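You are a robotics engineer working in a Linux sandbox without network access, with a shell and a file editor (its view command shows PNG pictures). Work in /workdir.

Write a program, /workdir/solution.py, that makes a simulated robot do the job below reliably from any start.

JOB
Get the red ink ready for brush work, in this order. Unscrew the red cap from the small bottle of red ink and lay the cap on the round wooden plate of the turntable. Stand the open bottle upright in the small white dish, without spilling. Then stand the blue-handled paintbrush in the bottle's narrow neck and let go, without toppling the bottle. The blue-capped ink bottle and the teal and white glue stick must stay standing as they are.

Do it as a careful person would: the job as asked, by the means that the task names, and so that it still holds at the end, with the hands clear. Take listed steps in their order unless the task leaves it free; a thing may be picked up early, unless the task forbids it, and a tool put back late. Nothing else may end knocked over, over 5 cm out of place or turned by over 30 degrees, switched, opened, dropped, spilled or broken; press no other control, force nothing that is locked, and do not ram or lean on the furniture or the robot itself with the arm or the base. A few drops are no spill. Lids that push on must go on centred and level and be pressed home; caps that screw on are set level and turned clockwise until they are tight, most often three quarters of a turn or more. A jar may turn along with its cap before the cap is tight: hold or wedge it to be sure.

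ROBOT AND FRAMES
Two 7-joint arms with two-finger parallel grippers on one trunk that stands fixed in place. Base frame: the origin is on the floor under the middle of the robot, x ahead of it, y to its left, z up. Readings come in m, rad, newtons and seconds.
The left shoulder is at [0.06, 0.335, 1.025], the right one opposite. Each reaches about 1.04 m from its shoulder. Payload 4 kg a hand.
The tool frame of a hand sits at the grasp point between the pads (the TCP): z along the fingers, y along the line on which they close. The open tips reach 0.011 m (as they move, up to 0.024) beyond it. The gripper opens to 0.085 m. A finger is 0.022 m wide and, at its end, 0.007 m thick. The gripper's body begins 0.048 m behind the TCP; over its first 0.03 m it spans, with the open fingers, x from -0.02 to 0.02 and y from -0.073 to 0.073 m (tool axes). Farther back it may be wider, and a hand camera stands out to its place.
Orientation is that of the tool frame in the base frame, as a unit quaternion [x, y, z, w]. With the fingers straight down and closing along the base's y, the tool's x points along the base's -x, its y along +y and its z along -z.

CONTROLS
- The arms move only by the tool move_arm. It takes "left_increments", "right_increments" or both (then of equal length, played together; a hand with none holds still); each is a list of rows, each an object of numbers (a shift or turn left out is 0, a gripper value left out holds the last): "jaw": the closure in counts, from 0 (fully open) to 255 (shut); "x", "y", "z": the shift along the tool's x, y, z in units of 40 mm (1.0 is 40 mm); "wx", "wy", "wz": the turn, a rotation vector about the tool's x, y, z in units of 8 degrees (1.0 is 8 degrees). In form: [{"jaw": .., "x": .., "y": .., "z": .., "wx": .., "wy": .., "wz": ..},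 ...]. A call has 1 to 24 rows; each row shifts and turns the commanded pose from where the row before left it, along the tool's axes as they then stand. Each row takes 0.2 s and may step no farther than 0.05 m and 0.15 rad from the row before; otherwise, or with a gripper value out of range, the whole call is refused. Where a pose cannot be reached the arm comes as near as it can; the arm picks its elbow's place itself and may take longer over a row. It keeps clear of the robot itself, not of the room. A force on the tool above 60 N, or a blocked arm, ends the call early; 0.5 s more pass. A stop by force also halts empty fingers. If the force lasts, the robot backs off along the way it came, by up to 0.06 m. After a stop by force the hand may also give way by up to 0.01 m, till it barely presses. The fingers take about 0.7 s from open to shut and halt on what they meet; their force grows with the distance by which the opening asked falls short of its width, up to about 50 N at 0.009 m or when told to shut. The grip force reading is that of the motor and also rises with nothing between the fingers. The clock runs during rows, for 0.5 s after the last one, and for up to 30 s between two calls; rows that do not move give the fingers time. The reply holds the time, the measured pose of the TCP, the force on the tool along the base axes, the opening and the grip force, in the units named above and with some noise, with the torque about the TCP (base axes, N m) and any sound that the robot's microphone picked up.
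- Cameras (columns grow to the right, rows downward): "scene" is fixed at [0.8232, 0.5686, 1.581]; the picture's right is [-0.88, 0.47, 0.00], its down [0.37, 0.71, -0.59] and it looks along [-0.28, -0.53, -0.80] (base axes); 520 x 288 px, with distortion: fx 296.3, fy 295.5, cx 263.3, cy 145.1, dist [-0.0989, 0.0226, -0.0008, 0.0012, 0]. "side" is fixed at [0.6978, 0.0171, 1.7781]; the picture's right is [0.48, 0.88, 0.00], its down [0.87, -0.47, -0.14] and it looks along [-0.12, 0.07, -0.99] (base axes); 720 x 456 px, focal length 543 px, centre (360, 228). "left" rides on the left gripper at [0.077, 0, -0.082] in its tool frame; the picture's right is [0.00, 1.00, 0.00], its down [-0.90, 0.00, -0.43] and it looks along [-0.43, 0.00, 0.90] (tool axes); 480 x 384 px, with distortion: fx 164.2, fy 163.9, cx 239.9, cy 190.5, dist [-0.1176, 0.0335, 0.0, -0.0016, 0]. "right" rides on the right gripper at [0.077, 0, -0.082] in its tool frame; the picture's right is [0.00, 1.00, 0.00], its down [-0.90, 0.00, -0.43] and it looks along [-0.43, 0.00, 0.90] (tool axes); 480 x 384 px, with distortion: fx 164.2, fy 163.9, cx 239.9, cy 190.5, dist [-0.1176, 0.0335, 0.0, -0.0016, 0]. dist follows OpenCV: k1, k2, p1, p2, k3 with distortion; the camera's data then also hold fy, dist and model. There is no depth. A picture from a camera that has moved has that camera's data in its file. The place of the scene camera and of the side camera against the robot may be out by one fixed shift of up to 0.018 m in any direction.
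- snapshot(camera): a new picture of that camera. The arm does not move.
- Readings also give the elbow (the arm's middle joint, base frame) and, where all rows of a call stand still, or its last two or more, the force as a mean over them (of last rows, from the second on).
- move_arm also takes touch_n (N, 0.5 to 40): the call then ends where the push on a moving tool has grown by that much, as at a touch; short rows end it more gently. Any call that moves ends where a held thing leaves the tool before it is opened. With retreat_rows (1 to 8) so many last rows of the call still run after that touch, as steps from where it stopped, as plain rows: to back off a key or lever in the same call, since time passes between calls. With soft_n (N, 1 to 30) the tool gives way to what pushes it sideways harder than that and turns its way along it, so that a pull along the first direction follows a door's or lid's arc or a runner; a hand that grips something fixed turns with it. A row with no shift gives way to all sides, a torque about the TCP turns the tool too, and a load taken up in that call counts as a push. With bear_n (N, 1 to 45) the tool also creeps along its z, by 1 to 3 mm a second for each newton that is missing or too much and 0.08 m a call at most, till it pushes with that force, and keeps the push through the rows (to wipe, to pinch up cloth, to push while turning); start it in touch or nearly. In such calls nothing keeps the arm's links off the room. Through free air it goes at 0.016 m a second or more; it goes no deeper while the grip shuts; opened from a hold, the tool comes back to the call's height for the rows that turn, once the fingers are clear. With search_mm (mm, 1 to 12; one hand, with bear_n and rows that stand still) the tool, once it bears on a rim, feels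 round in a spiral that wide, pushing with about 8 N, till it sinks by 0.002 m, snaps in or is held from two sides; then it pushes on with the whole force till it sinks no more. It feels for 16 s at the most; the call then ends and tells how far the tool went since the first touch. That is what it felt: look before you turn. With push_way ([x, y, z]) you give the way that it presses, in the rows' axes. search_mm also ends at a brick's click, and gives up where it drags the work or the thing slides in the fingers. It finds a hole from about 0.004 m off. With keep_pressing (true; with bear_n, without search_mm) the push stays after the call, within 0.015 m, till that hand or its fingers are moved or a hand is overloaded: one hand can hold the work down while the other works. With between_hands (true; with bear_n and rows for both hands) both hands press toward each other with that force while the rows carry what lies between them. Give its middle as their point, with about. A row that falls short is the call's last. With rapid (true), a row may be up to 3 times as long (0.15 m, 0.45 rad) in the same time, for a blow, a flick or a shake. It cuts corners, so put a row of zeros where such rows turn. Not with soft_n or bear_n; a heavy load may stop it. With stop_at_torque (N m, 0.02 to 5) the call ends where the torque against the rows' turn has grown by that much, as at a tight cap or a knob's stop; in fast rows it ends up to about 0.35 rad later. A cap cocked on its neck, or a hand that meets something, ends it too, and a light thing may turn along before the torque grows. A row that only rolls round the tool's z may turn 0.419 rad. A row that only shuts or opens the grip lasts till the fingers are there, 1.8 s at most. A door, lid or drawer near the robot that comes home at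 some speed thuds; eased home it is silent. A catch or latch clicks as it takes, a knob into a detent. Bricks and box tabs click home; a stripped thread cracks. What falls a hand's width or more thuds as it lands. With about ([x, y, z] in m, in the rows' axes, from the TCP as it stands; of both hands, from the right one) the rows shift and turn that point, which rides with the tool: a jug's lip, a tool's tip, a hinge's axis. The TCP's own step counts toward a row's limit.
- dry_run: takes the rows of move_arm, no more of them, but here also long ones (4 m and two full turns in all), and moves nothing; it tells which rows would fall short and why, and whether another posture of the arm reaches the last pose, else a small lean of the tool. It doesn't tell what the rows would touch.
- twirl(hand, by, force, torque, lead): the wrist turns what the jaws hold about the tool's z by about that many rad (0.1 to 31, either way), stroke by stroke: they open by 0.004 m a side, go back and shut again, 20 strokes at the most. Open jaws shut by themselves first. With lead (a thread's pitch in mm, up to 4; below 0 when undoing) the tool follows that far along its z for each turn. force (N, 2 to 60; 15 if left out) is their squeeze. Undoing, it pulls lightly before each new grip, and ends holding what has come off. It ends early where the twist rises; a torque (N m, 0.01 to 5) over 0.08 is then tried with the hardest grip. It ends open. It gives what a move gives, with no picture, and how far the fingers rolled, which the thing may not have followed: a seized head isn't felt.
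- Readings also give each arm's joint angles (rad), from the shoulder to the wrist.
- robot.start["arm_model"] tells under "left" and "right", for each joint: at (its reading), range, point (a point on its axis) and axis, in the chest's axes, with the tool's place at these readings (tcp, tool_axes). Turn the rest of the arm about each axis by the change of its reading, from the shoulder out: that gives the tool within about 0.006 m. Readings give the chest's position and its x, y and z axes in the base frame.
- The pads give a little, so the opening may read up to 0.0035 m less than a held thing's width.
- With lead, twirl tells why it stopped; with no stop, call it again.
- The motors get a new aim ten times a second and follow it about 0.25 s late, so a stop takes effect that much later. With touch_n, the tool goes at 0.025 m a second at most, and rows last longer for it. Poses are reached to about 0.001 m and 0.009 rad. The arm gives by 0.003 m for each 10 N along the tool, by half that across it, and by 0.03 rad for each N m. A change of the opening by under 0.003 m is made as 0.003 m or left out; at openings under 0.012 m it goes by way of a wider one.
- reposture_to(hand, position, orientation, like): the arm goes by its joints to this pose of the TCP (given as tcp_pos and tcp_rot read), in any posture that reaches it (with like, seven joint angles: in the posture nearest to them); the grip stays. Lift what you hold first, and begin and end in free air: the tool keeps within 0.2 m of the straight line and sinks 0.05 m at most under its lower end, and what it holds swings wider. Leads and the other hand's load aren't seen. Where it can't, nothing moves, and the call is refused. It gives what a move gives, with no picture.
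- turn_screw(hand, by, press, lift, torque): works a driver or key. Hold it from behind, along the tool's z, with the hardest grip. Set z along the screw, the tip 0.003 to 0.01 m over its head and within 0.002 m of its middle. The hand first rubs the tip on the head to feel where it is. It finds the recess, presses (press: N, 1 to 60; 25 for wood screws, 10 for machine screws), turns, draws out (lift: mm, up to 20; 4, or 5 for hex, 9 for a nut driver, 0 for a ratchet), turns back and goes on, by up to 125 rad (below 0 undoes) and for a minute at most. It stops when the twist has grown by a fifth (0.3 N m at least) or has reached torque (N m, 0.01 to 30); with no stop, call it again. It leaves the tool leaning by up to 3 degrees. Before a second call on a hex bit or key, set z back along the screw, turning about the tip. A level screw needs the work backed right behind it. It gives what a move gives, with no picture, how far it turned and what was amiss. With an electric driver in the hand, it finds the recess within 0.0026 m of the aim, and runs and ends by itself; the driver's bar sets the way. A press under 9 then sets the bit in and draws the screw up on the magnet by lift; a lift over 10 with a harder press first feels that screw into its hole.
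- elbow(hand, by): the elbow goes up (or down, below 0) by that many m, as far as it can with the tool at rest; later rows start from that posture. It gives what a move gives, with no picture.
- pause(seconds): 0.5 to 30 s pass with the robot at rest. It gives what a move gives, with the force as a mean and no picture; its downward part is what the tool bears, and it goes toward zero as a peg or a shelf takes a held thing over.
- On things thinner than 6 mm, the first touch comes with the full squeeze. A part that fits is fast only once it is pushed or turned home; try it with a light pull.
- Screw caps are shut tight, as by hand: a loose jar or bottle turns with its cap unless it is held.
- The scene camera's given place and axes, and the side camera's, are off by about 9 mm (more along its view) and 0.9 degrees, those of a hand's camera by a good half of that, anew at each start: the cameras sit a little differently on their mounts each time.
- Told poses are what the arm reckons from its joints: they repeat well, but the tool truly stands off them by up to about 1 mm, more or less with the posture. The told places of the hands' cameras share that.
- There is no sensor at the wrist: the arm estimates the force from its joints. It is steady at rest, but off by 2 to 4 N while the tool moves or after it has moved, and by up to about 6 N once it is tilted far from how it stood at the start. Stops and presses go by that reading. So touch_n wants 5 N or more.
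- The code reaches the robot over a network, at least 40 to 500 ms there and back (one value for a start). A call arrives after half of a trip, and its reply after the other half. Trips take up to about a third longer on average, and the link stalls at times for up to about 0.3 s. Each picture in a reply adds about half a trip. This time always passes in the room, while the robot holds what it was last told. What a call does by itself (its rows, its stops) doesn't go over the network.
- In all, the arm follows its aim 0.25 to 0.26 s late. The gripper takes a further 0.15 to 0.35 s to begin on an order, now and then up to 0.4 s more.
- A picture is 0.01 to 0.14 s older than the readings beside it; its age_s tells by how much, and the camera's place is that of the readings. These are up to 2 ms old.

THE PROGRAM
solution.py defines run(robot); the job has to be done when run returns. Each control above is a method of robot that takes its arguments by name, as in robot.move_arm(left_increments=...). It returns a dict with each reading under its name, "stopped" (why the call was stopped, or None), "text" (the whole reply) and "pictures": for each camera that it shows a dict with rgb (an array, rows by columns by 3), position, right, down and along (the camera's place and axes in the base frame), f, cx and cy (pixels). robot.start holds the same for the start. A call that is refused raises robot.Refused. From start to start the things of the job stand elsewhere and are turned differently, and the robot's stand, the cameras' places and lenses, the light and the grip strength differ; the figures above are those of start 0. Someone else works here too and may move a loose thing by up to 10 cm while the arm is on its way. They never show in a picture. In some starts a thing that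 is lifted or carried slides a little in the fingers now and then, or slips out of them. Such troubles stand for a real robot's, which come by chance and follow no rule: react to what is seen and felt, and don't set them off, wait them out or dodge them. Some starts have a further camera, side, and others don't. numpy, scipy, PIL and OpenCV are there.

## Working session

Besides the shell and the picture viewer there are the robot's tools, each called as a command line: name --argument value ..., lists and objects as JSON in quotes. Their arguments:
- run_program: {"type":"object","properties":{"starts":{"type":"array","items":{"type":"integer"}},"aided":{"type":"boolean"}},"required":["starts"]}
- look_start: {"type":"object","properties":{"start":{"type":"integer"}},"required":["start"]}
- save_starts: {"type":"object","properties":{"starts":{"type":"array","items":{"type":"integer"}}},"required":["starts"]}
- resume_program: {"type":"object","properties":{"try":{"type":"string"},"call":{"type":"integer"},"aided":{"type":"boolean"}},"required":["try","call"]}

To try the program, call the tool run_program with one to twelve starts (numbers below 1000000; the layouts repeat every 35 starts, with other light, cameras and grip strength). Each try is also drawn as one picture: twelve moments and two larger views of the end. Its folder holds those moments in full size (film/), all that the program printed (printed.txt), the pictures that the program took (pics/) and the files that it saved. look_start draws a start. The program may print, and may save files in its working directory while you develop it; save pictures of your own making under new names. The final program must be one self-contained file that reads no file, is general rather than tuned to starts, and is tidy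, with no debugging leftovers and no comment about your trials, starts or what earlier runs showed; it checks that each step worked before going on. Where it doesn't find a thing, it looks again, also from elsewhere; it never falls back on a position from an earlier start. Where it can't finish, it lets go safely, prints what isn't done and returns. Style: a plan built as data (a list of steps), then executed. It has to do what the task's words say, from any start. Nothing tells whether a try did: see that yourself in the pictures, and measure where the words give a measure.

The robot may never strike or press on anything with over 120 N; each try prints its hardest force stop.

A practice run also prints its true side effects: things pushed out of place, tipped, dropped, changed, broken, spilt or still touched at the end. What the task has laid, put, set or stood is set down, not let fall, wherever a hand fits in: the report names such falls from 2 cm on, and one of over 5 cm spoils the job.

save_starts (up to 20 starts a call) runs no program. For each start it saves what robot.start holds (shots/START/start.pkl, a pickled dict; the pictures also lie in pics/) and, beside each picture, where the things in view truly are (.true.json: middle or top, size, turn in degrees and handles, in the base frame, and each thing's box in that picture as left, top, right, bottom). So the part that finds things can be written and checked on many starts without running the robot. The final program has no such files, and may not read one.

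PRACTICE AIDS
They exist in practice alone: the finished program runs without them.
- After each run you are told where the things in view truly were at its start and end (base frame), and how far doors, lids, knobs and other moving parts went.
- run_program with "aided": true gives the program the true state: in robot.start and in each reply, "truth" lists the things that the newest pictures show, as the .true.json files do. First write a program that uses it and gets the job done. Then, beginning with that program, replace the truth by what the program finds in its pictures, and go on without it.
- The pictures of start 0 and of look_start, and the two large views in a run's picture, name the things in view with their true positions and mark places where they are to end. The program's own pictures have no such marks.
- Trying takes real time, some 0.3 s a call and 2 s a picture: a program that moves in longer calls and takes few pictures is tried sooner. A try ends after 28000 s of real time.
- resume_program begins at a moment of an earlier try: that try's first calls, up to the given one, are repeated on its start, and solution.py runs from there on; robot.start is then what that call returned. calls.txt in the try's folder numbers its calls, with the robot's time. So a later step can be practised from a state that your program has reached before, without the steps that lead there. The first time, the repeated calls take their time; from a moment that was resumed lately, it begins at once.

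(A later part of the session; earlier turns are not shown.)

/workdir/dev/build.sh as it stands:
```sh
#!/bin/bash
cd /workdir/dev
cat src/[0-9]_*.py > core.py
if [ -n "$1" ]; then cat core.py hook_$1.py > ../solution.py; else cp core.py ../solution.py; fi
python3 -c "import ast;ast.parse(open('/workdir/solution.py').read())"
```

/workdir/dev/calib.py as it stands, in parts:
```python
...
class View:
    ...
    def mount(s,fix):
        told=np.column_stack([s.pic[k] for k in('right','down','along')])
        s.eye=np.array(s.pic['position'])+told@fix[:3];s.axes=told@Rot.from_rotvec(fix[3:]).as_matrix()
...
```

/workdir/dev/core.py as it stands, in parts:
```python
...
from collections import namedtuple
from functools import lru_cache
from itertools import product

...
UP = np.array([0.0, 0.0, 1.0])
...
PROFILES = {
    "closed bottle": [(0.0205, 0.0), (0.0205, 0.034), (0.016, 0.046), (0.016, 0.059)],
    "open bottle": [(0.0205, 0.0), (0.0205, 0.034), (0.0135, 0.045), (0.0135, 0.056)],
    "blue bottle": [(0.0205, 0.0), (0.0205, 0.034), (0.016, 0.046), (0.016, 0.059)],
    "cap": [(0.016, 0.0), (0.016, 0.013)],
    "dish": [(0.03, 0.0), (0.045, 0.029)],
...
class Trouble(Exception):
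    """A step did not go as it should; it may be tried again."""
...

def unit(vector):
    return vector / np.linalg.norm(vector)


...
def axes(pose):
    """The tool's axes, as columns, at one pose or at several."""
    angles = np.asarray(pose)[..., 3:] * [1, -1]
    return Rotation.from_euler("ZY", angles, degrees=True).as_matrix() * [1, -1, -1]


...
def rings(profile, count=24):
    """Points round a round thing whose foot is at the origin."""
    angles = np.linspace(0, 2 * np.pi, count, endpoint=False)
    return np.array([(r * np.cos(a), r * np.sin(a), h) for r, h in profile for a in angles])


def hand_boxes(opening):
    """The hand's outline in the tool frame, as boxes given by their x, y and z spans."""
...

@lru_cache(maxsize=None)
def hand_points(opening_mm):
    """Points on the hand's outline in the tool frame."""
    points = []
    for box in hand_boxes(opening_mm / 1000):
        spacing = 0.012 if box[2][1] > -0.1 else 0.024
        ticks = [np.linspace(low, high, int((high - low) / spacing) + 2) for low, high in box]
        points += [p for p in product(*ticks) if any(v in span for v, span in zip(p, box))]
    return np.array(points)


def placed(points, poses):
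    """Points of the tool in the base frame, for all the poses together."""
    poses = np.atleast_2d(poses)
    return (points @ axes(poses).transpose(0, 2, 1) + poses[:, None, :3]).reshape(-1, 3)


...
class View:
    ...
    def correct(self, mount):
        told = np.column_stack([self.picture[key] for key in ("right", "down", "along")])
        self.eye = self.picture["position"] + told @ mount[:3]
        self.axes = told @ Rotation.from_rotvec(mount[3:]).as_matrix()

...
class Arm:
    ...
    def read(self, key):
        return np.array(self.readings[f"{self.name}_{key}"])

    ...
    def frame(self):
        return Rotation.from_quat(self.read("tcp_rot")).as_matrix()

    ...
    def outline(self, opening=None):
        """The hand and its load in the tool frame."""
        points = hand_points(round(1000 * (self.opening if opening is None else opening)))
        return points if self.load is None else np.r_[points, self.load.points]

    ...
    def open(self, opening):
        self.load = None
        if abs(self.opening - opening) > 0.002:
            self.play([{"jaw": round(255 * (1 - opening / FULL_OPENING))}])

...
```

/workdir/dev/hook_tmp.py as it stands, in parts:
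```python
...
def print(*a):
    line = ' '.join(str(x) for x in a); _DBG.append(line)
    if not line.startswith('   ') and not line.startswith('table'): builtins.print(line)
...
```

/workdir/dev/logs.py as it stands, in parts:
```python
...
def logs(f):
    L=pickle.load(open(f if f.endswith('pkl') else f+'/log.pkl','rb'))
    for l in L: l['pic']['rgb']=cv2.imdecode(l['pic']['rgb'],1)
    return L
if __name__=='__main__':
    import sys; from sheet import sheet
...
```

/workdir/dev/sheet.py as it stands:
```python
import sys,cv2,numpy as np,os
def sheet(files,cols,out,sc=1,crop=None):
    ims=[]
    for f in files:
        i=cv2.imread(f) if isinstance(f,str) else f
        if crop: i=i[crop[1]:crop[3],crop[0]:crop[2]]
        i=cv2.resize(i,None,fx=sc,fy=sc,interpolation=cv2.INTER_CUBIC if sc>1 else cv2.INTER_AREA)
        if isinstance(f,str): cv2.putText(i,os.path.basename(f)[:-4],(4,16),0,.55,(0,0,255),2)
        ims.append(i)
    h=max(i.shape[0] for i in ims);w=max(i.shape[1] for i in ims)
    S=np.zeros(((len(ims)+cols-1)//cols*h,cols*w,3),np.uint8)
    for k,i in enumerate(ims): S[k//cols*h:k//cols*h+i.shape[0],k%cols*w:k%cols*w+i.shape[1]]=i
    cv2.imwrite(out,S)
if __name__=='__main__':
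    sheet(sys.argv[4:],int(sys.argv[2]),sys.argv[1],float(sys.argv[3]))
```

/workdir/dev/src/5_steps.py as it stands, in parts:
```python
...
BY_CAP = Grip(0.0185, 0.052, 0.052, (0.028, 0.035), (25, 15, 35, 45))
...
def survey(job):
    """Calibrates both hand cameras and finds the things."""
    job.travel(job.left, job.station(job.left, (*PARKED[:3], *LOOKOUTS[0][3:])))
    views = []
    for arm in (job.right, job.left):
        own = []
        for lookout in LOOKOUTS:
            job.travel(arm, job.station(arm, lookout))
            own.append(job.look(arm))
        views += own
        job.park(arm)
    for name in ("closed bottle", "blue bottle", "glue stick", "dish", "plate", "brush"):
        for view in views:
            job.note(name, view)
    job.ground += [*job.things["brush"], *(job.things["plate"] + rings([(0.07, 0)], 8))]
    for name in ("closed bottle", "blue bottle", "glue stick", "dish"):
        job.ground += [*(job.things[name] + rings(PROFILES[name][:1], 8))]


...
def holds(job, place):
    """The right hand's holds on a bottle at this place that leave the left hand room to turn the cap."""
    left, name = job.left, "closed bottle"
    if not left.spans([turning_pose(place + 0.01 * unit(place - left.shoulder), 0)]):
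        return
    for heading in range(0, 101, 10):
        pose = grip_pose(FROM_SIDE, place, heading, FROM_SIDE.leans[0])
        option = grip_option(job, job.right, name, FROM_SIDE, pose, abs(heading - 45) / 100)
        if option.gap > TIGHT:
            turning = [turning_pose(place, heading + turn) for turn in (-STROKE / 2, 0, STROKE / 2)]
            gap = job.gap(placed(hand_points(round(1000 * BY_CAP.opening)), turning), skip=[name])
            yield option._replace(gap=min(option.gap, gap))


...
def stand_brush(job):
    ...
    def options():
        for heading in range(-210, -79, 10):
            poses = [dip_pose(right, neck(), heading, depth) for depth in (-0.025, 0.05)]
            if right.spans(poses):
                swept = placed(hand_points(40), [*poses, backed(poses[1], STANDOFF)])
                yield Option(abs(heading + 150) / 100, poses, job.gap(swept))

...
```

View /workdir/dev/s1.png

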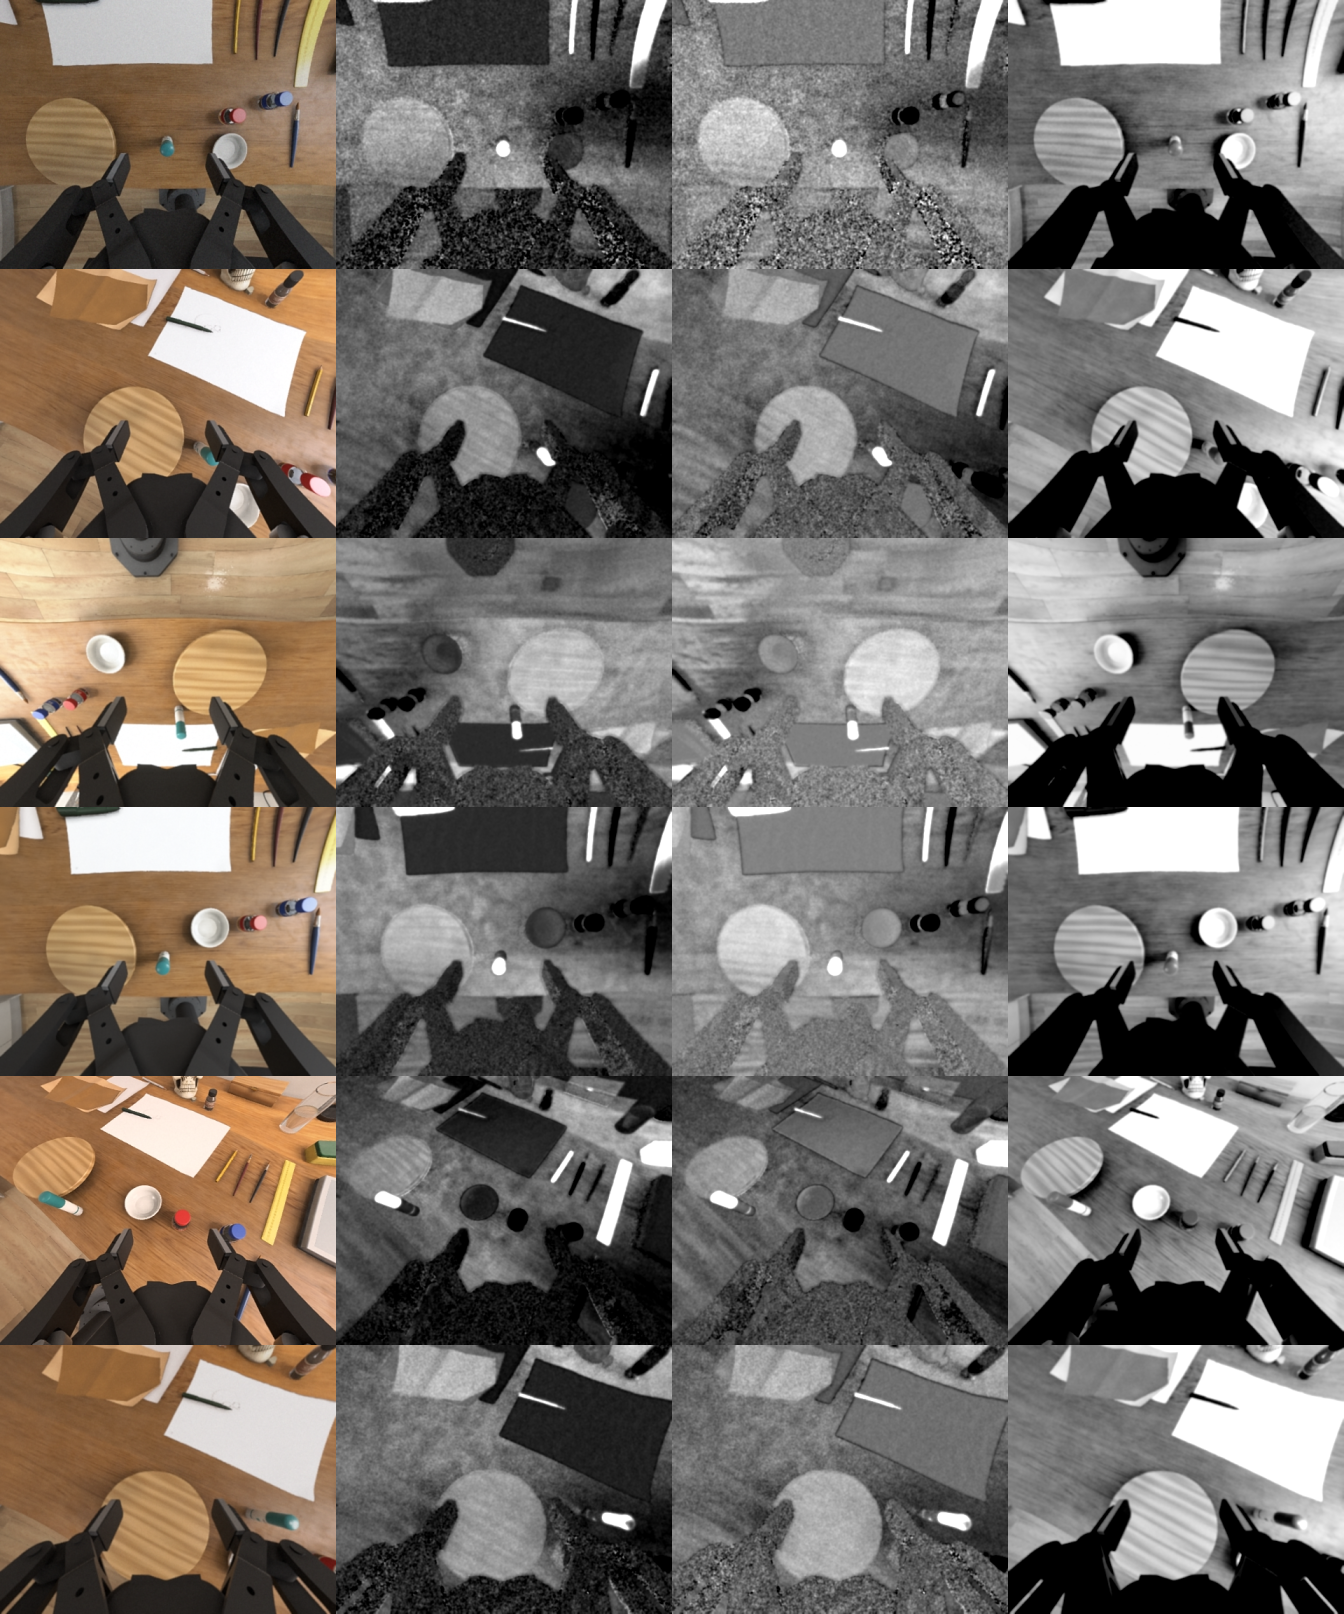

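```bash
cd /workdir/dev && python3 - <<'E'
import re
g=open('src/1_geometry.py').read()
old=g[g.index('@lru_cache(maxsize=None)\ndef hand_points'):g.index('def placed')]
new='''@lru_cache(maxsize=None)
def hand_parts(opening_mm):
    """Points on each of the hand's boxes in the tool frame."""
    parts = []
    for box in hand_boxes(opening_mm / 1000):
        spacing = 0.012 if box[2][1] > -0.1 else 0.024
        ticks = [np.linspace(low, high, int((high - low) / spacing) + 2) for low, high in box]
        parts.append(np.array([p for p in product(*ticks) if any(v in span for v, span in zip(p, box))]))
    return parts


def hand_points(opening):
    return np.concatenate(hand_parts(round(1000 * opening)))


'''
g=g.replace(old,new)
g=g.replace('''def unit(vector):
    return vector / np.linalg.norm(vector)
''','''def unit(vectors):
    return vectors / np.linalg.norm(vectors, axis=-1, keepdims=True)
''')
open('src/1_geometry.py','w').write(g)
a=open('src/3_arm.py').read()
a=a.replace("hand_points(round(1000 * (self.opening if opening is None else opening)))","hand_points(self.opening if opening is None else opening)")
open('src/3_arm.py','w').write(a)
s=open('src/5_steps.py').read()
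s=s.replace("hand_points(round(1000 * BY_CAP.opening))","hand_points(BY_CAP.opening)").replace("hand_points(40)","hand_points(0.04)")
open('src/5_steps.py','w').write(s)
h=open('src/0_head.py').read()
h=h.replace("from functools import lru_cache\nfrom itertools import product","from functools import cached_property, lru_cache\nfrom itertools import combinations, product")
open('src/0_head.py','w').write(h)
E
cat > src/2_vision.py <<'E'

# ------------------------------------------------------------------ pictures

def grid(xs, ys, z):
    return np.stack(np.broadcast_arrays(xs[:, None], ys[None, :], z), -1)


def ticks(reach, step):
    return np.arange(-reach, reach + step / 2, step)


def blur(image, sigma):
    return cv2.GaussianBlur(image, (0, 0), sigma)


def ramp(values, low, high):
    return np.clip((values - low) / (high - low), 0, 1)


class View:
    """A picture with its camera, corrected by a mount's shift and turn in the camera's axes."""

    def __init__(self, picture, mount=None):
        self.picture = picture
        self.rgb = np.asarray(picture["rgb"])
        self.clear = np.ones(self.rgb.shape[:2], np.float32)    # 0 where a hand is in the way
        self.lens = np.array([[picture["f"], 0, picture["cx"]],
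                              [0, picture.get("fy", picture["f"]), picture["cy"]], [0, 0, 1.0]])
        self.dist = np.array(picture.get("dist", np.zeros(5)), float)
        self.correct(np.zeros(6) if mount is None else mount)

    def correct(self, mount):
        told = np.column_stack([self.picture[key] for key in ("right", "down", "along")])
        self.eye = self.picture["position"] + told @ mount[:3]
        self.axes = told @ Rotation.from_rotvec(mount[3:]).as_matrix()

    def project(self, points):
        local = (points - self.eye) @ self.axes
        depth = np.maximum(local[..., 2], 1e-4)
        x, y = local[..., 0] / depth, local[..., 1] / depth
        k1, k2, p1, p2, k3 = self.dist
        r2 = x * x + y * y
        radial = 1 + r2 * (k1 + r2 * (k2 + r2 * k3))
        u = x * radial + 2 * p1 * x * y + p2 * (r2 + 2 * x * x)
        v = y * radial + p1 * (r2 + 2 * y * y) + 2 * p2 * x * y
        return np.clip(np.stack([u, v], -1) * self.lens.diagonal()[:2] + self.lens[:2, 2], -1e4, 1e4)

    def on_plane(self, pixels, z):
        """The points of a level plane that these pixels show."""
        flat = cv2.undistortPointsIter(pixels.reshape(-1, 1, 2), self.lens, self.dist, None, None,
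                                       (cv2.TERM_CRITERIA_COUNT, 20, 0))[:, 0]
        rays = np.c_[flat, np.ones(len(flat))] @ self.axes.T
        return self.eye + rays * (z - self.eye[2]) / rays[:, 2:]

    def sample(self, image, points, blend=cv2.INTER_LINEAR):
        """An image's values where a 2-D array of points shows; 0 outside the picture."""
        pixels = self.project(points).astype(np.float32)
        return cv2.remap(image, pixels[..., 0], pixels[..., 1], blend)

    def shows(self, points):
        return self.sample(self.clear, points) > 0.99

    def cover(self, points):
        """Marks what a convex body hides."""
        rays = points - self.eye
        far = np.linalg.norm(rays, axis=1)
        ahead = points[(rays @ self.axes[:, 2] > 0.2 * far) & (far > 0.045)]
        if len(ahead) > 2:
            cv2.fillConvexPoly(self.clear, cv2.convexHull(self.project(ahead).astype(np.int32)), 0)

    @cached_property
    def shades(self):
        """How much each pixel has of each shade that marks a thing. Lightness is against the wood."""
        red, green, blue = cv2.split(np.log(blur(self.rgb.astype(np.float32), 0.5) + 8))
        warm, yellow, light = red - green, green - blue, (red + green + blue) / 3
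        wood = (self.clear > 0) & (warm > 0.12) & (warm < 0.45) & (yellow > 0.15)
        light -= np.median(light[wood] if wood.any() else light)
        reddish = ramp(np.minimum(warm, warm - yellow), 0.05, 0.3)
        return {"red": reddish,
                "blue": ramp(-yellow, 0.0, 0.2),
                "teal": ramp(np.minimum(-warm, yellow - warm), 0.05, 0.3),
                "white": ramp(light, -0.6, -0.2) * ramp(abs(warm) + abs(yellow), 0.42, 0.22),
                "straw": blur(yellow - 1.3 * warm, 1.0) / 0.04,
                "black": ramp(light, -0.6, -1.3),
                "ink": np.maximum(reddish, ramp(light, -0.2, -0.9))}


# ------------------------------------------------------------------ calibration

def table_height(views, low, high):
    """The height of the level plane on which the views agree best."""
    xs, ys = np.arange(0.55, 0.95, 0.004), np.arange(-0.45, 0.45, 0.004)
    layers = []
    for view in views:
        light = np.log(view.rgb.astype(np.float32) + 10)
        layers.append(np.dstack([light[..., 0] - light[..., 2], view.rgb.max(axis=2) > 90]).astype(np.float32))

    def agreement(z):
        details = []
        for view, layer in zip(views, layers):
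            tint, lit = cv2.split(view.sample(layer, grid(xs, ys, z)))
            lit = (cv2.erode(lit, np.ones((3, 3))) > 0.9).astype(np.float32)
            fine, coarse = (blur(tint * lit, s) / (blur(lit, s) + 1e-4) for s in (2, 10))
            detail = ((fine - coarse) * lit).ravel()
            details.append(detail / (np.linalg.norm(detail) + 1e-9))
        return np.linalg.norm(np.sum(details, axis=0))

    return float(max(np.arange(low, high, 0.005), key=agreement))


def best_match(patch, window):
    """How far from a window's middle a patch fits, in cells, and that shift's weight; or None."""
    fit = cv2.matchTemplate(window, patch, cv2.TM_CCOEFF_NORMED).astype(float)
    peak = np.array(np.unravel_index(fit.argmax(), fit.shape))
    if fit.max() < 0.7 or peak.min() == 0 or peak.max() == len(fit) - 1:
        return None
    top = fit[peak[0] - 1:peak[0] + 2, peak[1] - 1:peak[1] + 2]
    twist = (top[0, 0] + top[2, 2] - top[0, 2] - top[2, 0]) / 4
    bend = -np.array([[top[:, 1] @ [1, -2, 1], twist], [twist, top[1] @ [1, -2, 1]]])
    if np.linalg.eigvalsh(bend)[0] < 0.005:
        return None
    slope = np.array([top[2, 1] - top[0, 1], top[1, 2] - top[1, 0]]) / 2
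    return peak - len(fit) // 2 + np.linalg.solve(bend, slope), np.linalg.cholesky(bend / 0.15).T


def grain_matches(views, table, reach, cell=0.0015, half=14):
    """Spots of the table that two views share: their two numbers, two pixels and a weight."""
    x, y, _ = np.mean([view.eye for view in views], axis=0)
    points = grid(x + np.arange(-0.3, 0.4, cell), y + np.arange(-0.4, 0.4, cell), table)
    grains, usable = [], []
    for view in views:
        flat = view.sample(np.log(view.rgb.mean(axis=2, dtype=np.float32) + 10), points, cv2.INTER_CUBIC)
        seen = view.shows(points) & (unit(points - view.eye)[..., 2] < -0.5)
        grains.append(blur(flat, 1.2) - blur(flat, 5))
        usable.append(cv2.erode(seen.astype(np.uint8), np.ones((2 * half + 9, 2 * half + 9))))
    wide = half + reach
    for a, b in combinations(range(len(views)), 2):
        for i, j in product(*(range(wide, size - wide, half) for size in points.shape[:2])):
            if usable[a][i, j] and usable[b][i, j]:
                match = best_match(grains[a][i - half:i + half + 1, j - half:j + half + 1],
                                   grains[b][i - wide:i + wide + 1, j - wide:j + wide + 1])
                if match:
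                    there = points[i, j] + np.r_[cell * match[0], 0]
                    yield (a, b), (views[a].project(points[i, j]), views[b].project(there)), match[1]


def calibrate(views, table):
    """Corrects the views of one camera till they agree on the table. Gives the mount and the table's height."""
    state = np.r_[np.zeros(6), table]
    for reach, tolerance in ((14, 3.0), (5, 1.0), (3, 0.6)):
        matches = list(grain_matches(views, state[6], reach))
        if len(matches) < 60:
            raise Trouble("the camera sees too little of the table")
        numbers, pixels, weights = map(np.array, zip(*matches))

        def misses(trial):
            spots = np.zeros((len(matches), 2, 3))
            for number, view in enumerate(views):
                view.correct(trial[:6])
                if (numbers == number).any():
                    spots[numbers == number] = view.on_plane(pixels[numbers == number], trial[6])
            gaps = np.einsum("nij,nj->ni", weights, spots[:, 0, :2] - spots[:, 1, :2])
            return np.r_[1000 * gaps.ravel(), trial[:6] / 0.02]

        state = least_squares(misses, state, loss="cauchy", f_scale=tolerance, x_scale=0.01).x
        miss = np.median(abs(misses(state)))
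    if miss > 0.8:
        raise Trouble("the camera's pictures do not agree")
    return state[:6], state[6]


# ------------------------------------------------------------------ finding round things

# A part of a round thing that stands out by a shade, and how much it counts.
Mark = namedtuple("Mark", "shade profile weight")
Sighting = namedtuple("Sighting", "score place")

CAP_ON = [(0.016, 0.046), (0.016, 0.059)]
MARKS = {
    "closed bottle": [Mark("red", CAP_ON, 1)],
    "blue bottle": [Mark("blue", CAP_ON, 1)],
    "cap": [Mark("red", PROFILES["cap"], 1)],
    "glue stick": [Mark("teal", [(0.0125, 0.062), (0.0125, 0.097)], 1)],
    "dish": [Mark("white", PROFILES["dish"], 1)],
    "plate": [Mark("straw", PROFILES["plate"], 1)],
    "open bottle": [Mark("ink", [(0.0205, 0.01), (0.0205, 0.034), (0.0135, 0.045)], 1)],
}


def outline(view, points, count=48):
    """Points spread round a convex body's outline in a view, and at each a step of one pixel outward."""
    rays = unit(points - view.eye)
    sight = unit(rays.mean(axis=0))
    across = np.linalg.svd(sight[None])[2][1:]
    corners = ConvexHull(rays @ across.T / (rays @ sight)[:, None]).vertices
    loop = np.r_[corners, corners[0]]
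    arc = np.r_[0, np.cumsum(np.linalg.norm(np.diff(rays[loop], axis=0), axis=1))]
    rim = np.column_stack([np.interp(np.arange(count) * arc[-1] / count, arc, c) for c in points[loop].T])
    rays = rim - view.eye
    outward = unit(np.cross(np.roll(rim, 1, axis=0) - np.roll(rim, -1, axis=0), rays))
    outward *= -np.sign(outward @ sight)[:, None]
    return rim, outward * np.linalg.norm(rays, axis=1, keepdims=True) / view.lens[0, 0]


def contrast(view, mark, place, shifts, depths):
    """For each shift from a place, how well a mark stands out there, so many pixels from its outline."""
    rim, outward = outline(view, place + rings(mark.profile, 48))
    shade, rims, scores = view.shades[mark.shade], rim + shifts[:, None], []
    for depth in depths:
        inner, outer = rims - depth * outward, rims + depth * outward
        seen = view.shows(inner) & view.shows(outer)
        steps = np.clip(view.sample(shade, inner) - view.sample(shade, outer), -1, 1)
        scores.append((steps * seen).sum(axis=1) / np.maximum(seen.sum(axis=1), len(rim) / 2))
    return mark.weight * np.mean(scores, axis=0)


def fit_round(view, marks, place):
    """The best place for a round thing near a guess, at the guess's height."""
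    for reach, step, depths in ((0.018, 0.002, (3,)), (0.0036, 0.0004, (1, 2, 3))):
        shifts = grid(ticks(reach, step), ticks(reach, step), 0).reshape(-1, 3)
        scores = sum(contrast(view, mark, place, shifts, depths) for mark in marks)
        place = place + shifts[scores.argmax()]
    return Sighting(float(sum(contrast(view, mark, place, np.zeros((1, 3)), (2, 3))[0] for mark in marks)), place)


def likely_places(view, mark, middle, reach, count=3, cell=0.004):
    """Places round a middle, at its height, where a disc of the mark's shade and size shows."""
    radius, height = max(mark.profile)[0], np.mean([h for _, h in mark.profile])
    places = middle + grid(ticks(reach + radius, cell), ticks(reach + radius, cell), 0)
    points = places + height * UP
    shade = np.where(view.shows(points), view.sample(view.shades[mark.shade], points), np.nan)
    total = np.zeros(shade.shape)
    for way in rings([(1, 0)], 32)[:, :2]:
        inner, outer = (np.roll(shade, np.round(way * (radius + d) / cell).astype(int), (0, 1)) for d in (-0.007, 0.007))
        total += np.nan_to_num(np.clip(inner - outer, -1, 1)) / 32
    total[np.linalg.norm(places - middle, axis=2) > reach] = 0
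    peaks = (total == cv2.dilate(total, np.ones((11, 11)))) & (total > 0.15)
    return list(places[peaks][np.argsort(-total[peaks])[:count]])

E
./build.sh aided; cd ..; cat > dev/data.py <<'E'
import sys; sys.path.insert(0,'/workdir/dev')
from core import *; from logs import logs; import glob,pickle,os
np.set_printoptions(suppress=True,precision=4,linewidth=200)
CENTRE={'red':.028,'blue':.028,'cap':.0065,'dish':.015,'plate':.038,'glue stick':.048}
def mkview(l,mount=None,shift=np.zeros(3),loads=True):
    pic=dict(l['pic']); pic['position']=np.array(pic['position'])-shift
    v=View(pic,mount)
    for part in hand_parts(round(1000*l['opening'])): v.cover(l['place']+part@l['frame'].T)
    pose,op,ld=l['other']
    for part in hand_parts(round(1000*op)): v.cover(placed(part,pose))
    return v
def mounts(f,L):
    c=f.replace('log.pkl','mount.pkl')
    if os.path.exists(c): return pickle.load(open(c,'rb'))
    M={}
    for h in('right','left'):
        P=[l for l in L if l['hand']==h and l['who'].endswith('survey')][:5]
        d=np.mean([l['pic']['position']-l['place']-l['frame']@[.0768,0,-.082] for l in P],0)
        V=[mkview(l,None,d) for l in P]
        z=table_height(V,.71,.79)
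        m,t=calibrate(V,z); M[h]=(m,t,d); print(f,h,round(z,3),(m*1000).round(1),round(t,4))
    pickle.dump(M,open(c,'wb')); return M
def load(f):
    L=logs(f); M=mounts(f,L)
    for l in L: l['view']=mkview(l,M[l['hand']][0],M[l['hand']][2])
    return L,np.mean([M[h][1] for h in M])
FILES=sorted(glob.glob('/workdir/runs/01[345]*/log.pkl'))
if __name__=='__main__':
    import time
    old=pickle.load(open('/workdir/dev/mounts.pkl','rb'))
    for f in FILES:
        t=time.time(); L,z=load(f); k=f[9:]
        if k in old: print('   old',[(old[k][h][0]*1000).round(1) for h in old[k]],round(time.time()-t,1))
E
python3 dev/data.py 2>&1 | sed 's#/workdir/runs/##' | cut -c1-200
```

```text
013_start26/log.pkl right 0.785 [ 8.7  0.8  5.2 -9.2 -2.1 -4.1] 0.7518
013_start26/log.pkl left 0.75 [ -1.6   3.  -11.9   8.    2.7   5.7] 0.7518
   old [array([  8.3,   1. ,   5.4,  -8.8,  -1. ,  -4.2, 751.7]), array([ -1.6,   2.8, -11.8,   7.3,   2.7,   5.5, 751.1])] 5.7
013_start4/log.pkl right 0.79 [ 0.   2.6 -5.6  3.1  2.8 -3.2] 0.7512
013_start4/log.pkl left 0.765 [-1.8  3.2 -8.1  9.9 -3.2 -1.8] 0.7557
   old [array([  0.1,   2.1,  -5.7,   1.9,   3.1,  -2.8, 750.2]), array([ -1.9,   2.8,  -9.1,  10.8,  -3. ,  -2.1, 753. ])] 5.7
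014_start10/log.pkl right 0.79 [-5.   4.3  3.3 -4.   8.1 -8. ] 0.7547
014_start10/log.pkl left 0.75 [-0.6  1.1 -7.8 -6.  10.3 -1.7] 0.7528
   old [array([ -5.2,   4.2,   2.7,  -3.9,   8.6,  -7.5, 753.6]), array([ -0.6,   1.2,  -7.8,  -5.8,  10.8,  -1.7, 752.2])] 5.5
014_start11/log.pkl right 0.745 [ 0.2  3.2 -9.8 -5.2 -3.6  0.4] 0.7534
014_start11/log.pkl left 0.745 [-2.8  2.7 -2.4  0.2 -1.  -6.5] 0.7499
   old [array([  0.2,   3. ,  -9.9,  -5.7,  -3.6,   0.5, 752.5]), array([ -2.7,   2.4,  -2.5,  -0.6,  -1.2,  -6.7, 749.5])] 5.7
014_start12/log.pkl right 0.79 [ 2.3  0.3 -8.3  2.5  3.4 -6.4] 0.7538
014_start12/log.pkl left 0.745 [ 1.7  2.9 -9.2 -4.2 -2.5  1.9] 0.7517
   old [array([  2.2,  -0. ,  -8.3,   1.2,   3.7,  -6.4, 753.2]), array([  1.7,   2.7,  -9.2,  -4.8,  -2.4,   2. , 751. ])] 5.6
014_start13/log.pkl right 0.785 [ 1.2  6.4  7.8  8.9 -5.4  3.1] 0.7523
014_start13/log.pkl left 0.76 [-0.6  1.1 12.3  1.5 -2.7  0.2] 0.7524
   old [array([  1.2,   6.3,   7.5,   8.9,  -5.4,   3. , 751.8]), array([ -0.7,   1.1,  12.5,   2.4,  -2.4,  -0.1, 751.2])] 5.1
014_start14/log.pkl right 0.79 [-1.3  5.3 -2.2  5.6 10.2  1.8] 0.7524
014_start14/log.pkl left 0.765 [ 1.7 -1.9  2.5  1.8 -8.7 -1.8] 0.7511
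   old [array([ -1.4,   5.5,  -2.1,   6.5,  10.5,   2.1, 751.8]), array([  1.7,  -2. ,   2.6,   1.5,  -8.7,  -1.7, 750.5])] 5.6
014_start2/log.pkl right 0.79 [  7.1  -0.2  14.3  -8.3  -2.4 -11.6] 0.7507
014_start2/log.pkl left 0.78 [ 0.2 -2.   6.5 10.9 -5.5  5.1] 0.7518
   old [array([  6.9,   0.1,  14.4,  -7.5,  -1.9, -11.5, 750.2]), array([  0.1,  -1.9,   6.7,  11.7,  -5.2,   5. , 750.9])] 5.2
014_start3/log.pkl right 0.79 [ 3.  -1.1  3.6 -6.4 -4.6 -6.9] 0.7516
014_start3/log.pkl left 0.76 [ 2.7  1.6 -5.4 -1.2  0.3  4.1] 0.7516
   old [array([  3.1,  -1.1,   3.6,  -6.6,  -4.4,  -7. , 751.1]), array([  2.8,   1.4,  -5.5,  -2. ,   0.1,   4.4, 751.1])] 5.4
014_start5/log.pkl right 0.79 [ 1.7 -1.6 -4.7  4.8  9.1  7.8] 0.7527
014_start5/log.pkl left 0.745 [ 8.2  6.1  0.9 -3.3  1.9  1. ] 0.7525
   old [array([  1.7,  -1.9,  -4.7,   3.4,   9.4,   7.7, 751.9]), array([  8.2,   5.6,   0.9,  -4.9,   2. ,   1.3, 752.1])] 5.5
014_start6/log.pkl right 0.79 [-1.5  1.8 -9.9  0.8 -4.2 -3.9] 0.7522
014_start6/log.pkl left 0.78 [ 3.7 -9.  -6.8  6.9 -5.8  1.3] 0.7515
   old [array([ -1.5,   1.6,  -9.9,   0.5,  -4.1,  -3.6, 751.1]), array([  3.4,  -9. ,  -6.8,   6.8,  -5.1,   1.5, 750.9])] 5.3
014_start7/log.pkl right 0.785 [  7.5   6.7  -4.9  -1.4   7.  -10.6] 0.7538
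014_start7/log.pkl left 0.76 [-1.8  2.8  5.3 -7.2  2.6 -4.4] 0.7529
   old [array([  7.6,   6.6,  -4.8,  -1.5,   7. , -10.2, 752.8]), array([ -2.1,   2.7,   5. ,  -6.7,   3.3,  -4.8, 751.6])] 5.7
014_start8/log.pkl right 0.785 [ 7.9 -0.6 -2.7 -6.5 -4.1 -5.8] 0.7527
014_start8/log.pkl left 0.75 [ 2.3  3.5 11.1 -6.9 -4.2  6.8] 0.7508
   old [array([  7.8,   0. ,  -2.6,  -4. ,  -3.6,  -5.6, 751.6]), array([  2.4,   3.2,  11.2,  -8.2,  -4.4,   6.7, 750.6])] 5.5
014_start9/log.pkl right 0.79 [ 1.7 -0.1 10.7 -7.5  7.7  0.7] 0.7524
014_start9/log.pkl left 0.75 [ 4.6  3.5 -5.4 -3.4 -5.9  0.5] 0.7521
   old [array([  1.8,  -0.1,  10.8,  -7.1,   7.8,   1. , 751.3]), array([  4.5,   3.5,  -5.5,  -3.2,  -5.6,   0.3, 751.2])] 5.2
015_start10/log.pkl right 0.79 [-4.5  4.1  4.3 -3.7  7.4 -6.5] 0.7529
015_start10/log.pkl left 0.75 [-0.7  1.3 -7.1 -6.2 10.8 -1.6] 0.7528
```

```bash
cd /workdir && cat > dev/e1.py <<'E'
from data import *
from collections import defaultdict
KEY={'closed bottle':'red','open bottle':'red','blue bottle':'blue','cap':'cap','dish':'dish','plate':'plate','glue stick':'glue stick'}
R=[]
for f in FILES:
    L,z=load(f)
    for i,l in enumerate(L):
        v=l['view']; opened='open bottle' in l['things']
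        for name in MARKS:
            if name in(('closed bottle',) if opened else ('open bottle','cap')): continue
            if KEY[name] not in l['ids']: continue
            p=np.array(l['ids'][KEY[name]]['centre'])-UP*CENTRE[KEY[name]]
            pts=p+rings(MARKS[name][0].profile,24)
            vis=v.shows(pts[None]).mean()
            if vis<.2: continue
            s=fit_round(v,MARKS[name],p+[.007,-.005,0])
            d=pts.mean(0)-v.eye; slant=np.degrees(np.arccos(-unit(d)[2]))
            held=bool(l['load'] and l['load'][0]==name)
            R.append(dict(f=f,i=i,name=name,who=l['who'],hand=l['hand'],vis=vis,slant=slant,dist=np.linalg.norm(d),score=s.score,err=(s.place-p)[:2]*1000,rad=(s.place-p)[:2]@unit(d[:2])*1000,held=held))
pickle.dump(R,open('dev/e1.pkl','wb'))
for name in MARKS:
    for lo,hi in((0,20),(20,40),(40,55),(55,65),(65,90)):
        Q=[r for r in R if r['name']==name and lo<=r['slant']<hi and r['vis']>.6 and not r['held']]
        if not Q: continue
        e=np.array([np.linalg.norm(r['err']) for r in Q]); sc=np.array([r['score'] for r in Q])
        print(f"{name:14s} {lo}-{hi} n={len(Q):3d} err 50/90/max {np.percentile(e,[50,90,100]).round(1)} radial {np.median([r['rad'] for r in Q]):.1f} score min/10/50 {np.percentile(sc,[0,10,50]).round(2)}")
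E
time python3 dev/e1.py
```

```text
closed bottle  0-20 n= 72 err 50/90/max [1.2 1.9 2.4] radial -0.1 score min/10/50 [0.67 0.83 0.96]
closed bottle  20-40 n= 89 err 50/90/max [1.8 3.4 4.2] radial -0.7 score min/10/50 [0.77 0.94 0.98]
closed bottle  40-55 n= 50 err 50/90/max [1.7 4.2 5.5] radial -1.7 score min/10/50 [0.73 0.9  0.99]
closed bottle  55-65 n=  2 err 50/90/max [1.5 2.1 2.3] radial -0.8 score min/10/50 [0.95 0.95 0.97]
blue bottle    0-20 n= 13 err 50/90/max [2.  2.6 2.8] radial -1.3 score min/10/50 [0.92 0.98 1.  ]
blue bottle    20-40 n=101 err 50/90/max [1.5 2.6 3.4] radial -0.5 score min/10/50 [0.59 0.98 1.  ]
blue bottle    40-55 n= 99 err 50/90/max [2.1 3.7 8.2] radial -1.3 score min/10/50 [0.55 0.81 1.  ]
blue bottle    55-65 n= 79 err 50/90/max [ 2.3  6.4 14.4] radial -1.9 score min/10/50 [0.57 0.77 0.99]
blue bottle    65-90 n= 20 err 50/90/max [ 3.4  7.3 11.2] radial -1.7 score min/10/50 [0.75 0.89 0.97]
cap            0-20 n=  2 err 50/90/max [1. 1. 1.] radial -0.4 score min/10/50 [1. 1. 1.]
cap            20-40 n= 25 err 50/90/max [1.4 2.3 3.5] radial 0.9 score min/10/50 [1. 1. 1.]
cap            40-55 n= 11 err 50/90/max [1.2 2.7 3.8] radial 0.2 score min/10/50 [1. 1. 1.]
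cap            55-65 n=  4 err 50/90/max [2.7 3.8 4.3] radial 0.2 score min/10/50 [0.9  0.93 1.  ]
cap            65-90 n=  9 err 50/90/max [2.7 4.  5.3] radial -0.4 score min/10/50 [1. 1. 1.]
glue stick     0-20 n= 16 err 50/90/max [1.4 2.3 2.6] radial -0.5 score min/10/50 [0.82 0.92 0.95]
glue stick     20-40 n= 52 err 50/90/max [1.5 3.  4.2] radial -1.1 score min/10/50 [0.73 0.87 0.99]
glue stick     40-55 n= 64 err 50/90/max [2.3 5.4 8. ] radial -1.8 score min/10/50 [0.83 0.91 1.  ]
glue stick     55-65 n= 31 err 50/90/max [ 3.5  6.8 10. ] radial -2.4 score min/10/50 [0.77 0.91 1.  ]
glue stick     65-90 n= 53 err 50/90/max [ 9.8 20.3 21.5] radial -9.8 score min/10/50 [0.56 0.97 1.  ]
dish           0-20 n= 64 err 50/90/max [1.2 2.3 3.5] radial -0.5 score min/10/50 [0.85 0.94 0.99]
dish           20-40 n=146 err 50/90/max [1.8 2.8 5.6] radial -1.4 score min/10/50 [0.64 0.84 0.98]
dish           40-55 n= 55 err 50/90/max [2.3 5.3 7.4] radial -1.4 score min/10/50 [0.4  0.69 0.98]
dish           55-65 n= 33 err 50/90/max [ 2.7  9.  12.3] radial 0.1 score min/10/50 [0.32 0.46 0.82]
dish           65-90 n=  3 err 50/90/max [0.6 1.1 1.2] radial 0.1 score min/10/50 [0.65 0.66 0.7 ]
plate          0-20 n=  3 err 50/90/max [5.  5.3 5.4] radial -2.7 score min/10/50 [0.86 0.86 0.87]
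plate          20-40 n= 54 err 50/90/max [4.3 6.3 7.2] radial -3.7 score min/10/50 [0.74 0.8  0.89]
plate          40-55 n= 21 err 50/90/max [4.7 6.4 9.4] radial -3.7 score min/10/50 [0.87 0.9  0.95]
plate          55-65 n= 20 err 50/90/max [ 6.3 10.9 15.4] radial -5.0 score min/10/50 [0.84 0.88 0.96]
plate          65-90 n= 49 err 50/90/max [ 7.8 19.5 27.1] radial -5.7 score min/10/50 [0.71 0.82 0.99]
open bottle    0-20 n= 54 err 50/90/max [ 7.5 15.1 17.3] radial 1.1 score min/10/50 [0.2  0.23 0.28]
open bottle    20-40 n= 74 err 50/90/max [1.9 4.4 7.1] radial -0.8 score min/10/50 [0.29 0.41 0.48]
open bottle    40-55 n=  4 err 50/90/max [4.9 7.5 8. ] radial -4.9 score min/10/50 [0.36 0.38 0.44]
open bottle    55-65 n=  9 err 50/90/max [3.5 6.5 9.9] radial -2.9 score min/10/50 [0.17 0.35 0.43]
real	0m31.164s
user	0m30.819s
sys	0m0.511s
```

```bash
cd /workdir && cat > dev/e2.py <<'E'
from data import *
R=pickle.load(open('dev/e1.pkl','rb'))
for f in FILES:
    M=pickle.load(open(f.replace('log.pkl','mount.pkl'),'rb'))
    for h in('left','right'):
        Q=[r for r in R if r['f']==f and r['hand']==h and r['name'] in('closed bottle','blue bottle','dish','cap') and r['vis']>.9 and r['slant']<50 and not r['held']]
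        A=[];b=[]
        for r in Q:
            L=None
        e=np.array([r['err'] for r in Q]); 
        print(f[14:25],h,len(Q),'mean',e.mean(0).round(1),'sd',e.std(0).round(1),'rad/tan %.1f'%(sum(r['rad']*np.tan(np.radians(r['slant'])) for r in Q)/sum(np.tan(np.radians(r['slant']))**2 for r in Q)),'table %.1f'%(M[h][1]*1000-750),'delta',(M[h][2]*1000).round(1))
E
python3 dev/e2.py
```

```text
013_start26 left 21 mean [-1.2  0. ] sd [0.5 0.7] rad/tan -0.3 table 1.8 delta [-0.2  0.2 -0.6]
013_start26 right 8 mean [-0.  -1.5] sd [0.6 0.6] rad/tan -1.1 table 1.8 delta [-1.1 -0.6 -0.8]
013_start4/ left 24 mean [-1.9  0.4] sd [1.  1.3] rad/tan -2.7 table 5.7 delta [-0.3  0.4 -0.5]
013_start4/ right 13 mean [-1.   0.3] sd [0.4 0.6] rad/tan -1.1 table 1.2 delta [-1.3 -0.1 -0.8]
014_start10 left 22 mean [-1.4 -1.4] sd [0.5 0.7] rad/tan 0.1 table 2.8 delta [-0.3 -0.2 -0.8]
014_start10 right 8 mean [ 0.  -2.6] sd [0.9 1. ] rad/tan -2.4 table 4.7 delta [-0.3 -1.3 -0.9]
014_start11 left 25 mean [-1.6  0.7] sd [0.6 1.1] rad/tan -2.0 table -0.1 delta [-0.   0.4 -0.6]
014_start11 right 8 mean [-1.5 -1.9] sd [0.9 0.9] rad/tan -3.0 table 3.4 delta [-1.2  0.5 -1. ]
014_start12 left 23 mean [-0.1 -0.4] sd [0.5 0.4] rad/tan 0.3 table 1.7 delta [ 0.2 -0.5 -0.8]
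014_start12 right 10 mean [-0.3 -1.7] sd [0.7 1. ] rad/tan -1.6 table 3.8 delta [ 1.6 -0.3 -0.8]
014_start13 left 21 mean [-1.4 -0.8] sd [1.2 1.2] rad/tan 0.6 table 2.4 delta [-0.2  0.1 -0.4]
014_start13 right 9 mean [-1.3 -0.8] sd [0.5 0.6] rad/tan -1.7 table 2.3 delta [-0.8 -0.7 -0.7]
014_start14 left 20 mean [-0.2 -0.3] sd [0.5 0.7] rad/tan 0.1 table 1.1 delta [ 0.2  0.6 -0.8]
014_start14 right 7 mean [-0.9 -0.5] sd [0.6 0.8] rad/tan -1.5 table 2.4 delta [-0.7  0.9 -0.5]
014_start2/ left 22 mean [-0.3  0.1] sd [0.5 0.4] rad/tan -0.3 table 1.8 delta [ 0.2  0.7 -0.7]
014_start2/ right 9 mean [-0.6 -2.2] sd [0.6 1.3] rad/tan -2.4 table 0.7 delta [-0.9  1.5 -0.7]
014_start3/ left 33 mean [-1.2 -0.7] sd [0.4 0.5] rad/tan -0.2 table 1.6 delta [-0.1  0.3 -0.6]
014_start3/ right 11 mean [-1.  -1.3] sd [0.2 0.8] rad/tan -2.0 table 1.6 delta [-1.  -0.4 -0.7]
014_start5/ left 23 mean [0.1 2.2] sd [0.7 1.1] rad/tan -1.5 table 2.5 delta [-0.4 -0.2 -0.6]
014_start5/ right 12 mean [-1.2 -0.6] sd [0.6 0.5] rad/tan -1.6 table 2.7 delta [-1.3 -0.7 -0.9]
014_start6/ left 27 mean [-0.2  0. ] sd [0.7 0.9] rad/tan -0.3 table 1.5 delta [-0.3 -0.7 -0.6]
014_start6/ right 11 mean [-1.4 -0.6] sd [0.6 0.5] rad/tan -1.7 table 2.2 delta [ 0.6 -1.4 -0.9]
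014_start7/ left 22 mean [-0.8  0.9] sd [0.4 1. ] rad/tan -1.8 table 2.9 delta [ 0.6 -0.3 -0.6]
014_start7/ right 8 mean [-1.6 -0. ] sd [1.  0.7] rad/tan -1.4 table 3.8 delta [ 1.5 -0.  -0.7]
014_start8/ left 19 mean [-1.2  0.6] sd [0.6 0.8] rad/tan -1.7 table 0.8 delta [ 0.7 -0.3 -0.5]
014_start8/ right 9 mean [-0.2 -0.8] sd [0.8 0.8] rad/tan -0.9 table 2.7 delta [ 1.8 -0.  -0.9]
014_start9/ left 24 mean [-1.3  0.1] sd [0.5 0.8] rad/tan -1.6 table 2.1 delta [ 0.5 -0.1 -0.5]
014_start9/ right 10 mean [-1.6 -0.2] sd [0.4 0.6] rad/tan -1.6 table 2.4 delta [ 1.6  0.6 -0.8]
015_start10 left 28 mean [-2.  -0.7] sd [0.8 1.1] rad/tan -1.8 table 2.8 delta [-0.1 -0.4 -0.5]
015_start10 right 8 mean [ 0.3 -2.9] sd [0.9 0.8] rad/tan -2.7 table 2.9 delta [-0.3 -1.4 -0.8]
```

```bash
cd /workdir && cat > dev/e3.py <<'E'
from data import *
for f in FILES[:8]:
    L,z=load(f); M=mounts(f,L)
    for h in('right','left'):
        views=[l['view'] for l in L[:10] if l['hand']==h]
        matches=list(grain_matches(views,M[h][1],3)); numbers,pixels,weights=map(np.array,zip(*matches))
        K=views[0].lens.copy(); D=views[0].dist.copy()
        def misses(t,free):
            t=np.r_[t[:7],t[7:]*free]
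            spots=np.zeros((len(matches),2,3))
            for n,v in enumerate(views):
                v.correct(t[:6]); v.lens=K.copy(); v.lens[0,0]*=1+t[7]; v.lens[1,1]*=1+t[7]; v.lens[:2,2]+=t[8:10]*164; v.dist=D+np.r_[t[10],0,0,0,0]
                if (numbers==n).any(): spots[numbers==n]=v.on_plane(pixels[numbers==n],t[6])
            g=np.einsum('nij,nj->ni',weights,spots[:,0,:2]-spots[:,1,:2])
            return np.r_[1000*g.ravel(),t[:6]/.02,t[7:]/.05]
        out=[]
        for free in([0,0,0,0],[1,0,0,0],[0,1,1,0],[1,1,1,1]):
            r=least_squares(misses,np.r_[M[h][0],M[h][1],0,0,0,0],args=(np.array(free),),loss='cauchy',f_scale=.6,x_scale=.01)
            out.append(f"{r.cost:.0f} z{r.x[6]*1000-750:.1f} m{r.x[2]*1000:.1f} {(r.x[7:]*1000).round(1)[np.array(free)>0]}")
        print(f[14:25],h[0],len(matches),' | '.join(out))
E
python3 dev/e3.py
```

```text
013_start26 r 1044 226 z2.0 m5.3 [] | 226 z2.1 m5.5 [-0.9] | 221 z2.2 m5.1 [-3.9  6.6] | 219 z2.2 m5.3 [ 0.6 -5.2  7.6 -1.1]
013_start26 l 580 80 z1.9 m-11.8 [] | 79 z1.8 m-10.8 [-3.5] | 73 z1.5 m-11.6 [-5.2 -0.4] | 69 z1.3 m-11.9 [-0.6 -5.2 -2.   1.1]
013_start4/ r 1123 217 z1.1 m-5.6 [] | 212 z1.6 m-3.3 [-7.4] | 203 z1.2 m-5.5 [-8.1 -4.5] | 200 z1.3 m-5.1 [-2.5 -5.7 -5.3  1.3]
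013_start4/ l 490 90 z4.4 m-9.0 [] | 89 z4.6 m-8.1 [-3.7] | 89 z4.0 m-8.9 [-1.9 -2.7] | 86 z4.2 m-7.7 [-5.3  0.1 -5.5  0.7]
014_start10 r 1062 297 z4.6 m3.4 [] | 296 z4.5 m2.5 [3.1] | 288 z4.1 m3.3 [10.1  1.9] | 287 z4.2 m4.3 [-3.9 13.3  1.6  0.5]
014_start10 l 491 109 z2.8 m-7.8 [] | 109 z2.7 m-7.3 [-2.] | 101 z2.2 m-7.9 [-8.1  0.1] | 94 z2.3 m-10.5 [ 4.9 -7.  -2.   3.2]
014_start11 r 1078 205 z3.3 m-9.8 [] | 205 z3.3 m-9.8 [0.2] | 203 z3.2 m-9.7 [-2.7 -1.8] | 203 z3.2 m-9.9 [ 0.6 -3.  -1.7 -0.2]
014_start11 l 486 98 z-0.3 m-2.4 [] | 90 z0.1 m-0.0 [-9.1] | 93 z-0.9 m-2.3 [-9.3 -1.3] | 80 z-1.0 m-1.7 [-5.7 -5.3 -7.9  2.5]
014_start12 r 942 181 z3.8 m-8.3 [] | 181 z3.7 m-8.7 [1.3] | 175 z3.9 m-8.4 [-8.7  0.8] | 173 z3.5 m-10.4 [  6.4 -10.6   1.7  -0.1]
014_start12 l 585 78 z1.7 m-9.2 [] | 78 z1.7 m-9.0 [-0.8] | 78 z1.6 m-9.1 [-1.7 -1. ] | 77 z1.6 m-9.4 [-0.  -1.7 -1.9  0.6]
014_start13 r 1075 225 z2.3 m7.8 [] | 222 z2.0 m6.5 [4.4] | 215 z1.9 m8.0 [-4.3 -5.5] | 212 z1.6 m6.8 [ 4.5 -5.3 -5.1 -0.2]
014_start13 l 563 79 z2.4 m12.3 [] | 78 z2.4 m12.7 [-1.8] | 78 z2.2 m12.4 [-1.5 -1.5] | 77 z2.3 m13.5 [-4.4 -1.9 -3.8  0.2]
014_start14 r 816 156 z2.4 m-2.2 [] | 156 z2.4 m-2.5 [1.1] | 155 z2.4 m-2.2 [-2.8 -0.3] | 153 z2.0 m-4.4 [ 6.1 -3.5 -0.5  1.3]
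014_start14 l 623 65 z1.0 m2.5 [] | 64 z1.0 m2.8 [-1.2] | 63 z0.9 m2.6 [-2.9 -0.5] | 63 z1.0 m3.2 [-2.  -2.9 -0.3 -0.3]
014_start2/ r 1182 222 z0.9 m14.4 [] | 222 z0.9 m13.9 [1.6] | 221 z0.9 m14.4 [-0.7 -1.8] | 221 z0.8 m14.2 [ 1.1 -0.9 -1.8 -0.4]
014_start2/ l 616 78 z1.7 m6.6 [] | 77 z1.7 m6.3 [1.3] | 73 z1.5 m6.8 [-2.6 -4. ] | 72 z1.6 m7.5 [-2.1 -2.6 -4.  -0.4]
```

```bash
cd /workdir && cat > dev/c2.py <<'E'
from data import *
from sheet import sheet
ims=[]
for f in FILES[::3]:
    L,z=load(f)
    for l in L:
        w=l['who']
        if 'open bottle' in l['things'] and 'red' in l['ids'] and ('stand_bottle' in w or 'withdraw' in w or w.endswith('stand_brush') and 'take' not in w):
            v=l['view'];c=np.array(l['ids']['red']['centre']);p=v.project(c)
            if not(0<p[0]<480 and 0<p[1]<384) or not v.shows(c[None,None]+.028*UP).all() and 'take' not in w: continue
            s=164*.04/np.linalg.norm(c-v.eye);A=np.array([[95/s,0,95-p[0]*95/s],[0,95/s,95-p[1]*95/s]])
            im=cv2.warpAffine(v.rgb[...,::-1],A,(190,190),flags=cv2.INTER_CUBIC)
            im=np.clip(255*(im/255.)**.7,0,255).astype(np.uint8)
            m=cv2.warpAffine(v.clear,A,(190,190)); im[m<.5,0]=120
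            for q in v.project(c-.028*UP+rings([(.0205,.0),(.0205,.033),(.011,.056)],12)): cv2.circle(im,tuple(np.round(A@[*q,1]).astype(int)),1,(0,255,0),-1)
            ims.append(im)
sheet(ims[:50],10,'dev/s1.png')
E
python3 dev/c2.py
```

```text
(no output)
```

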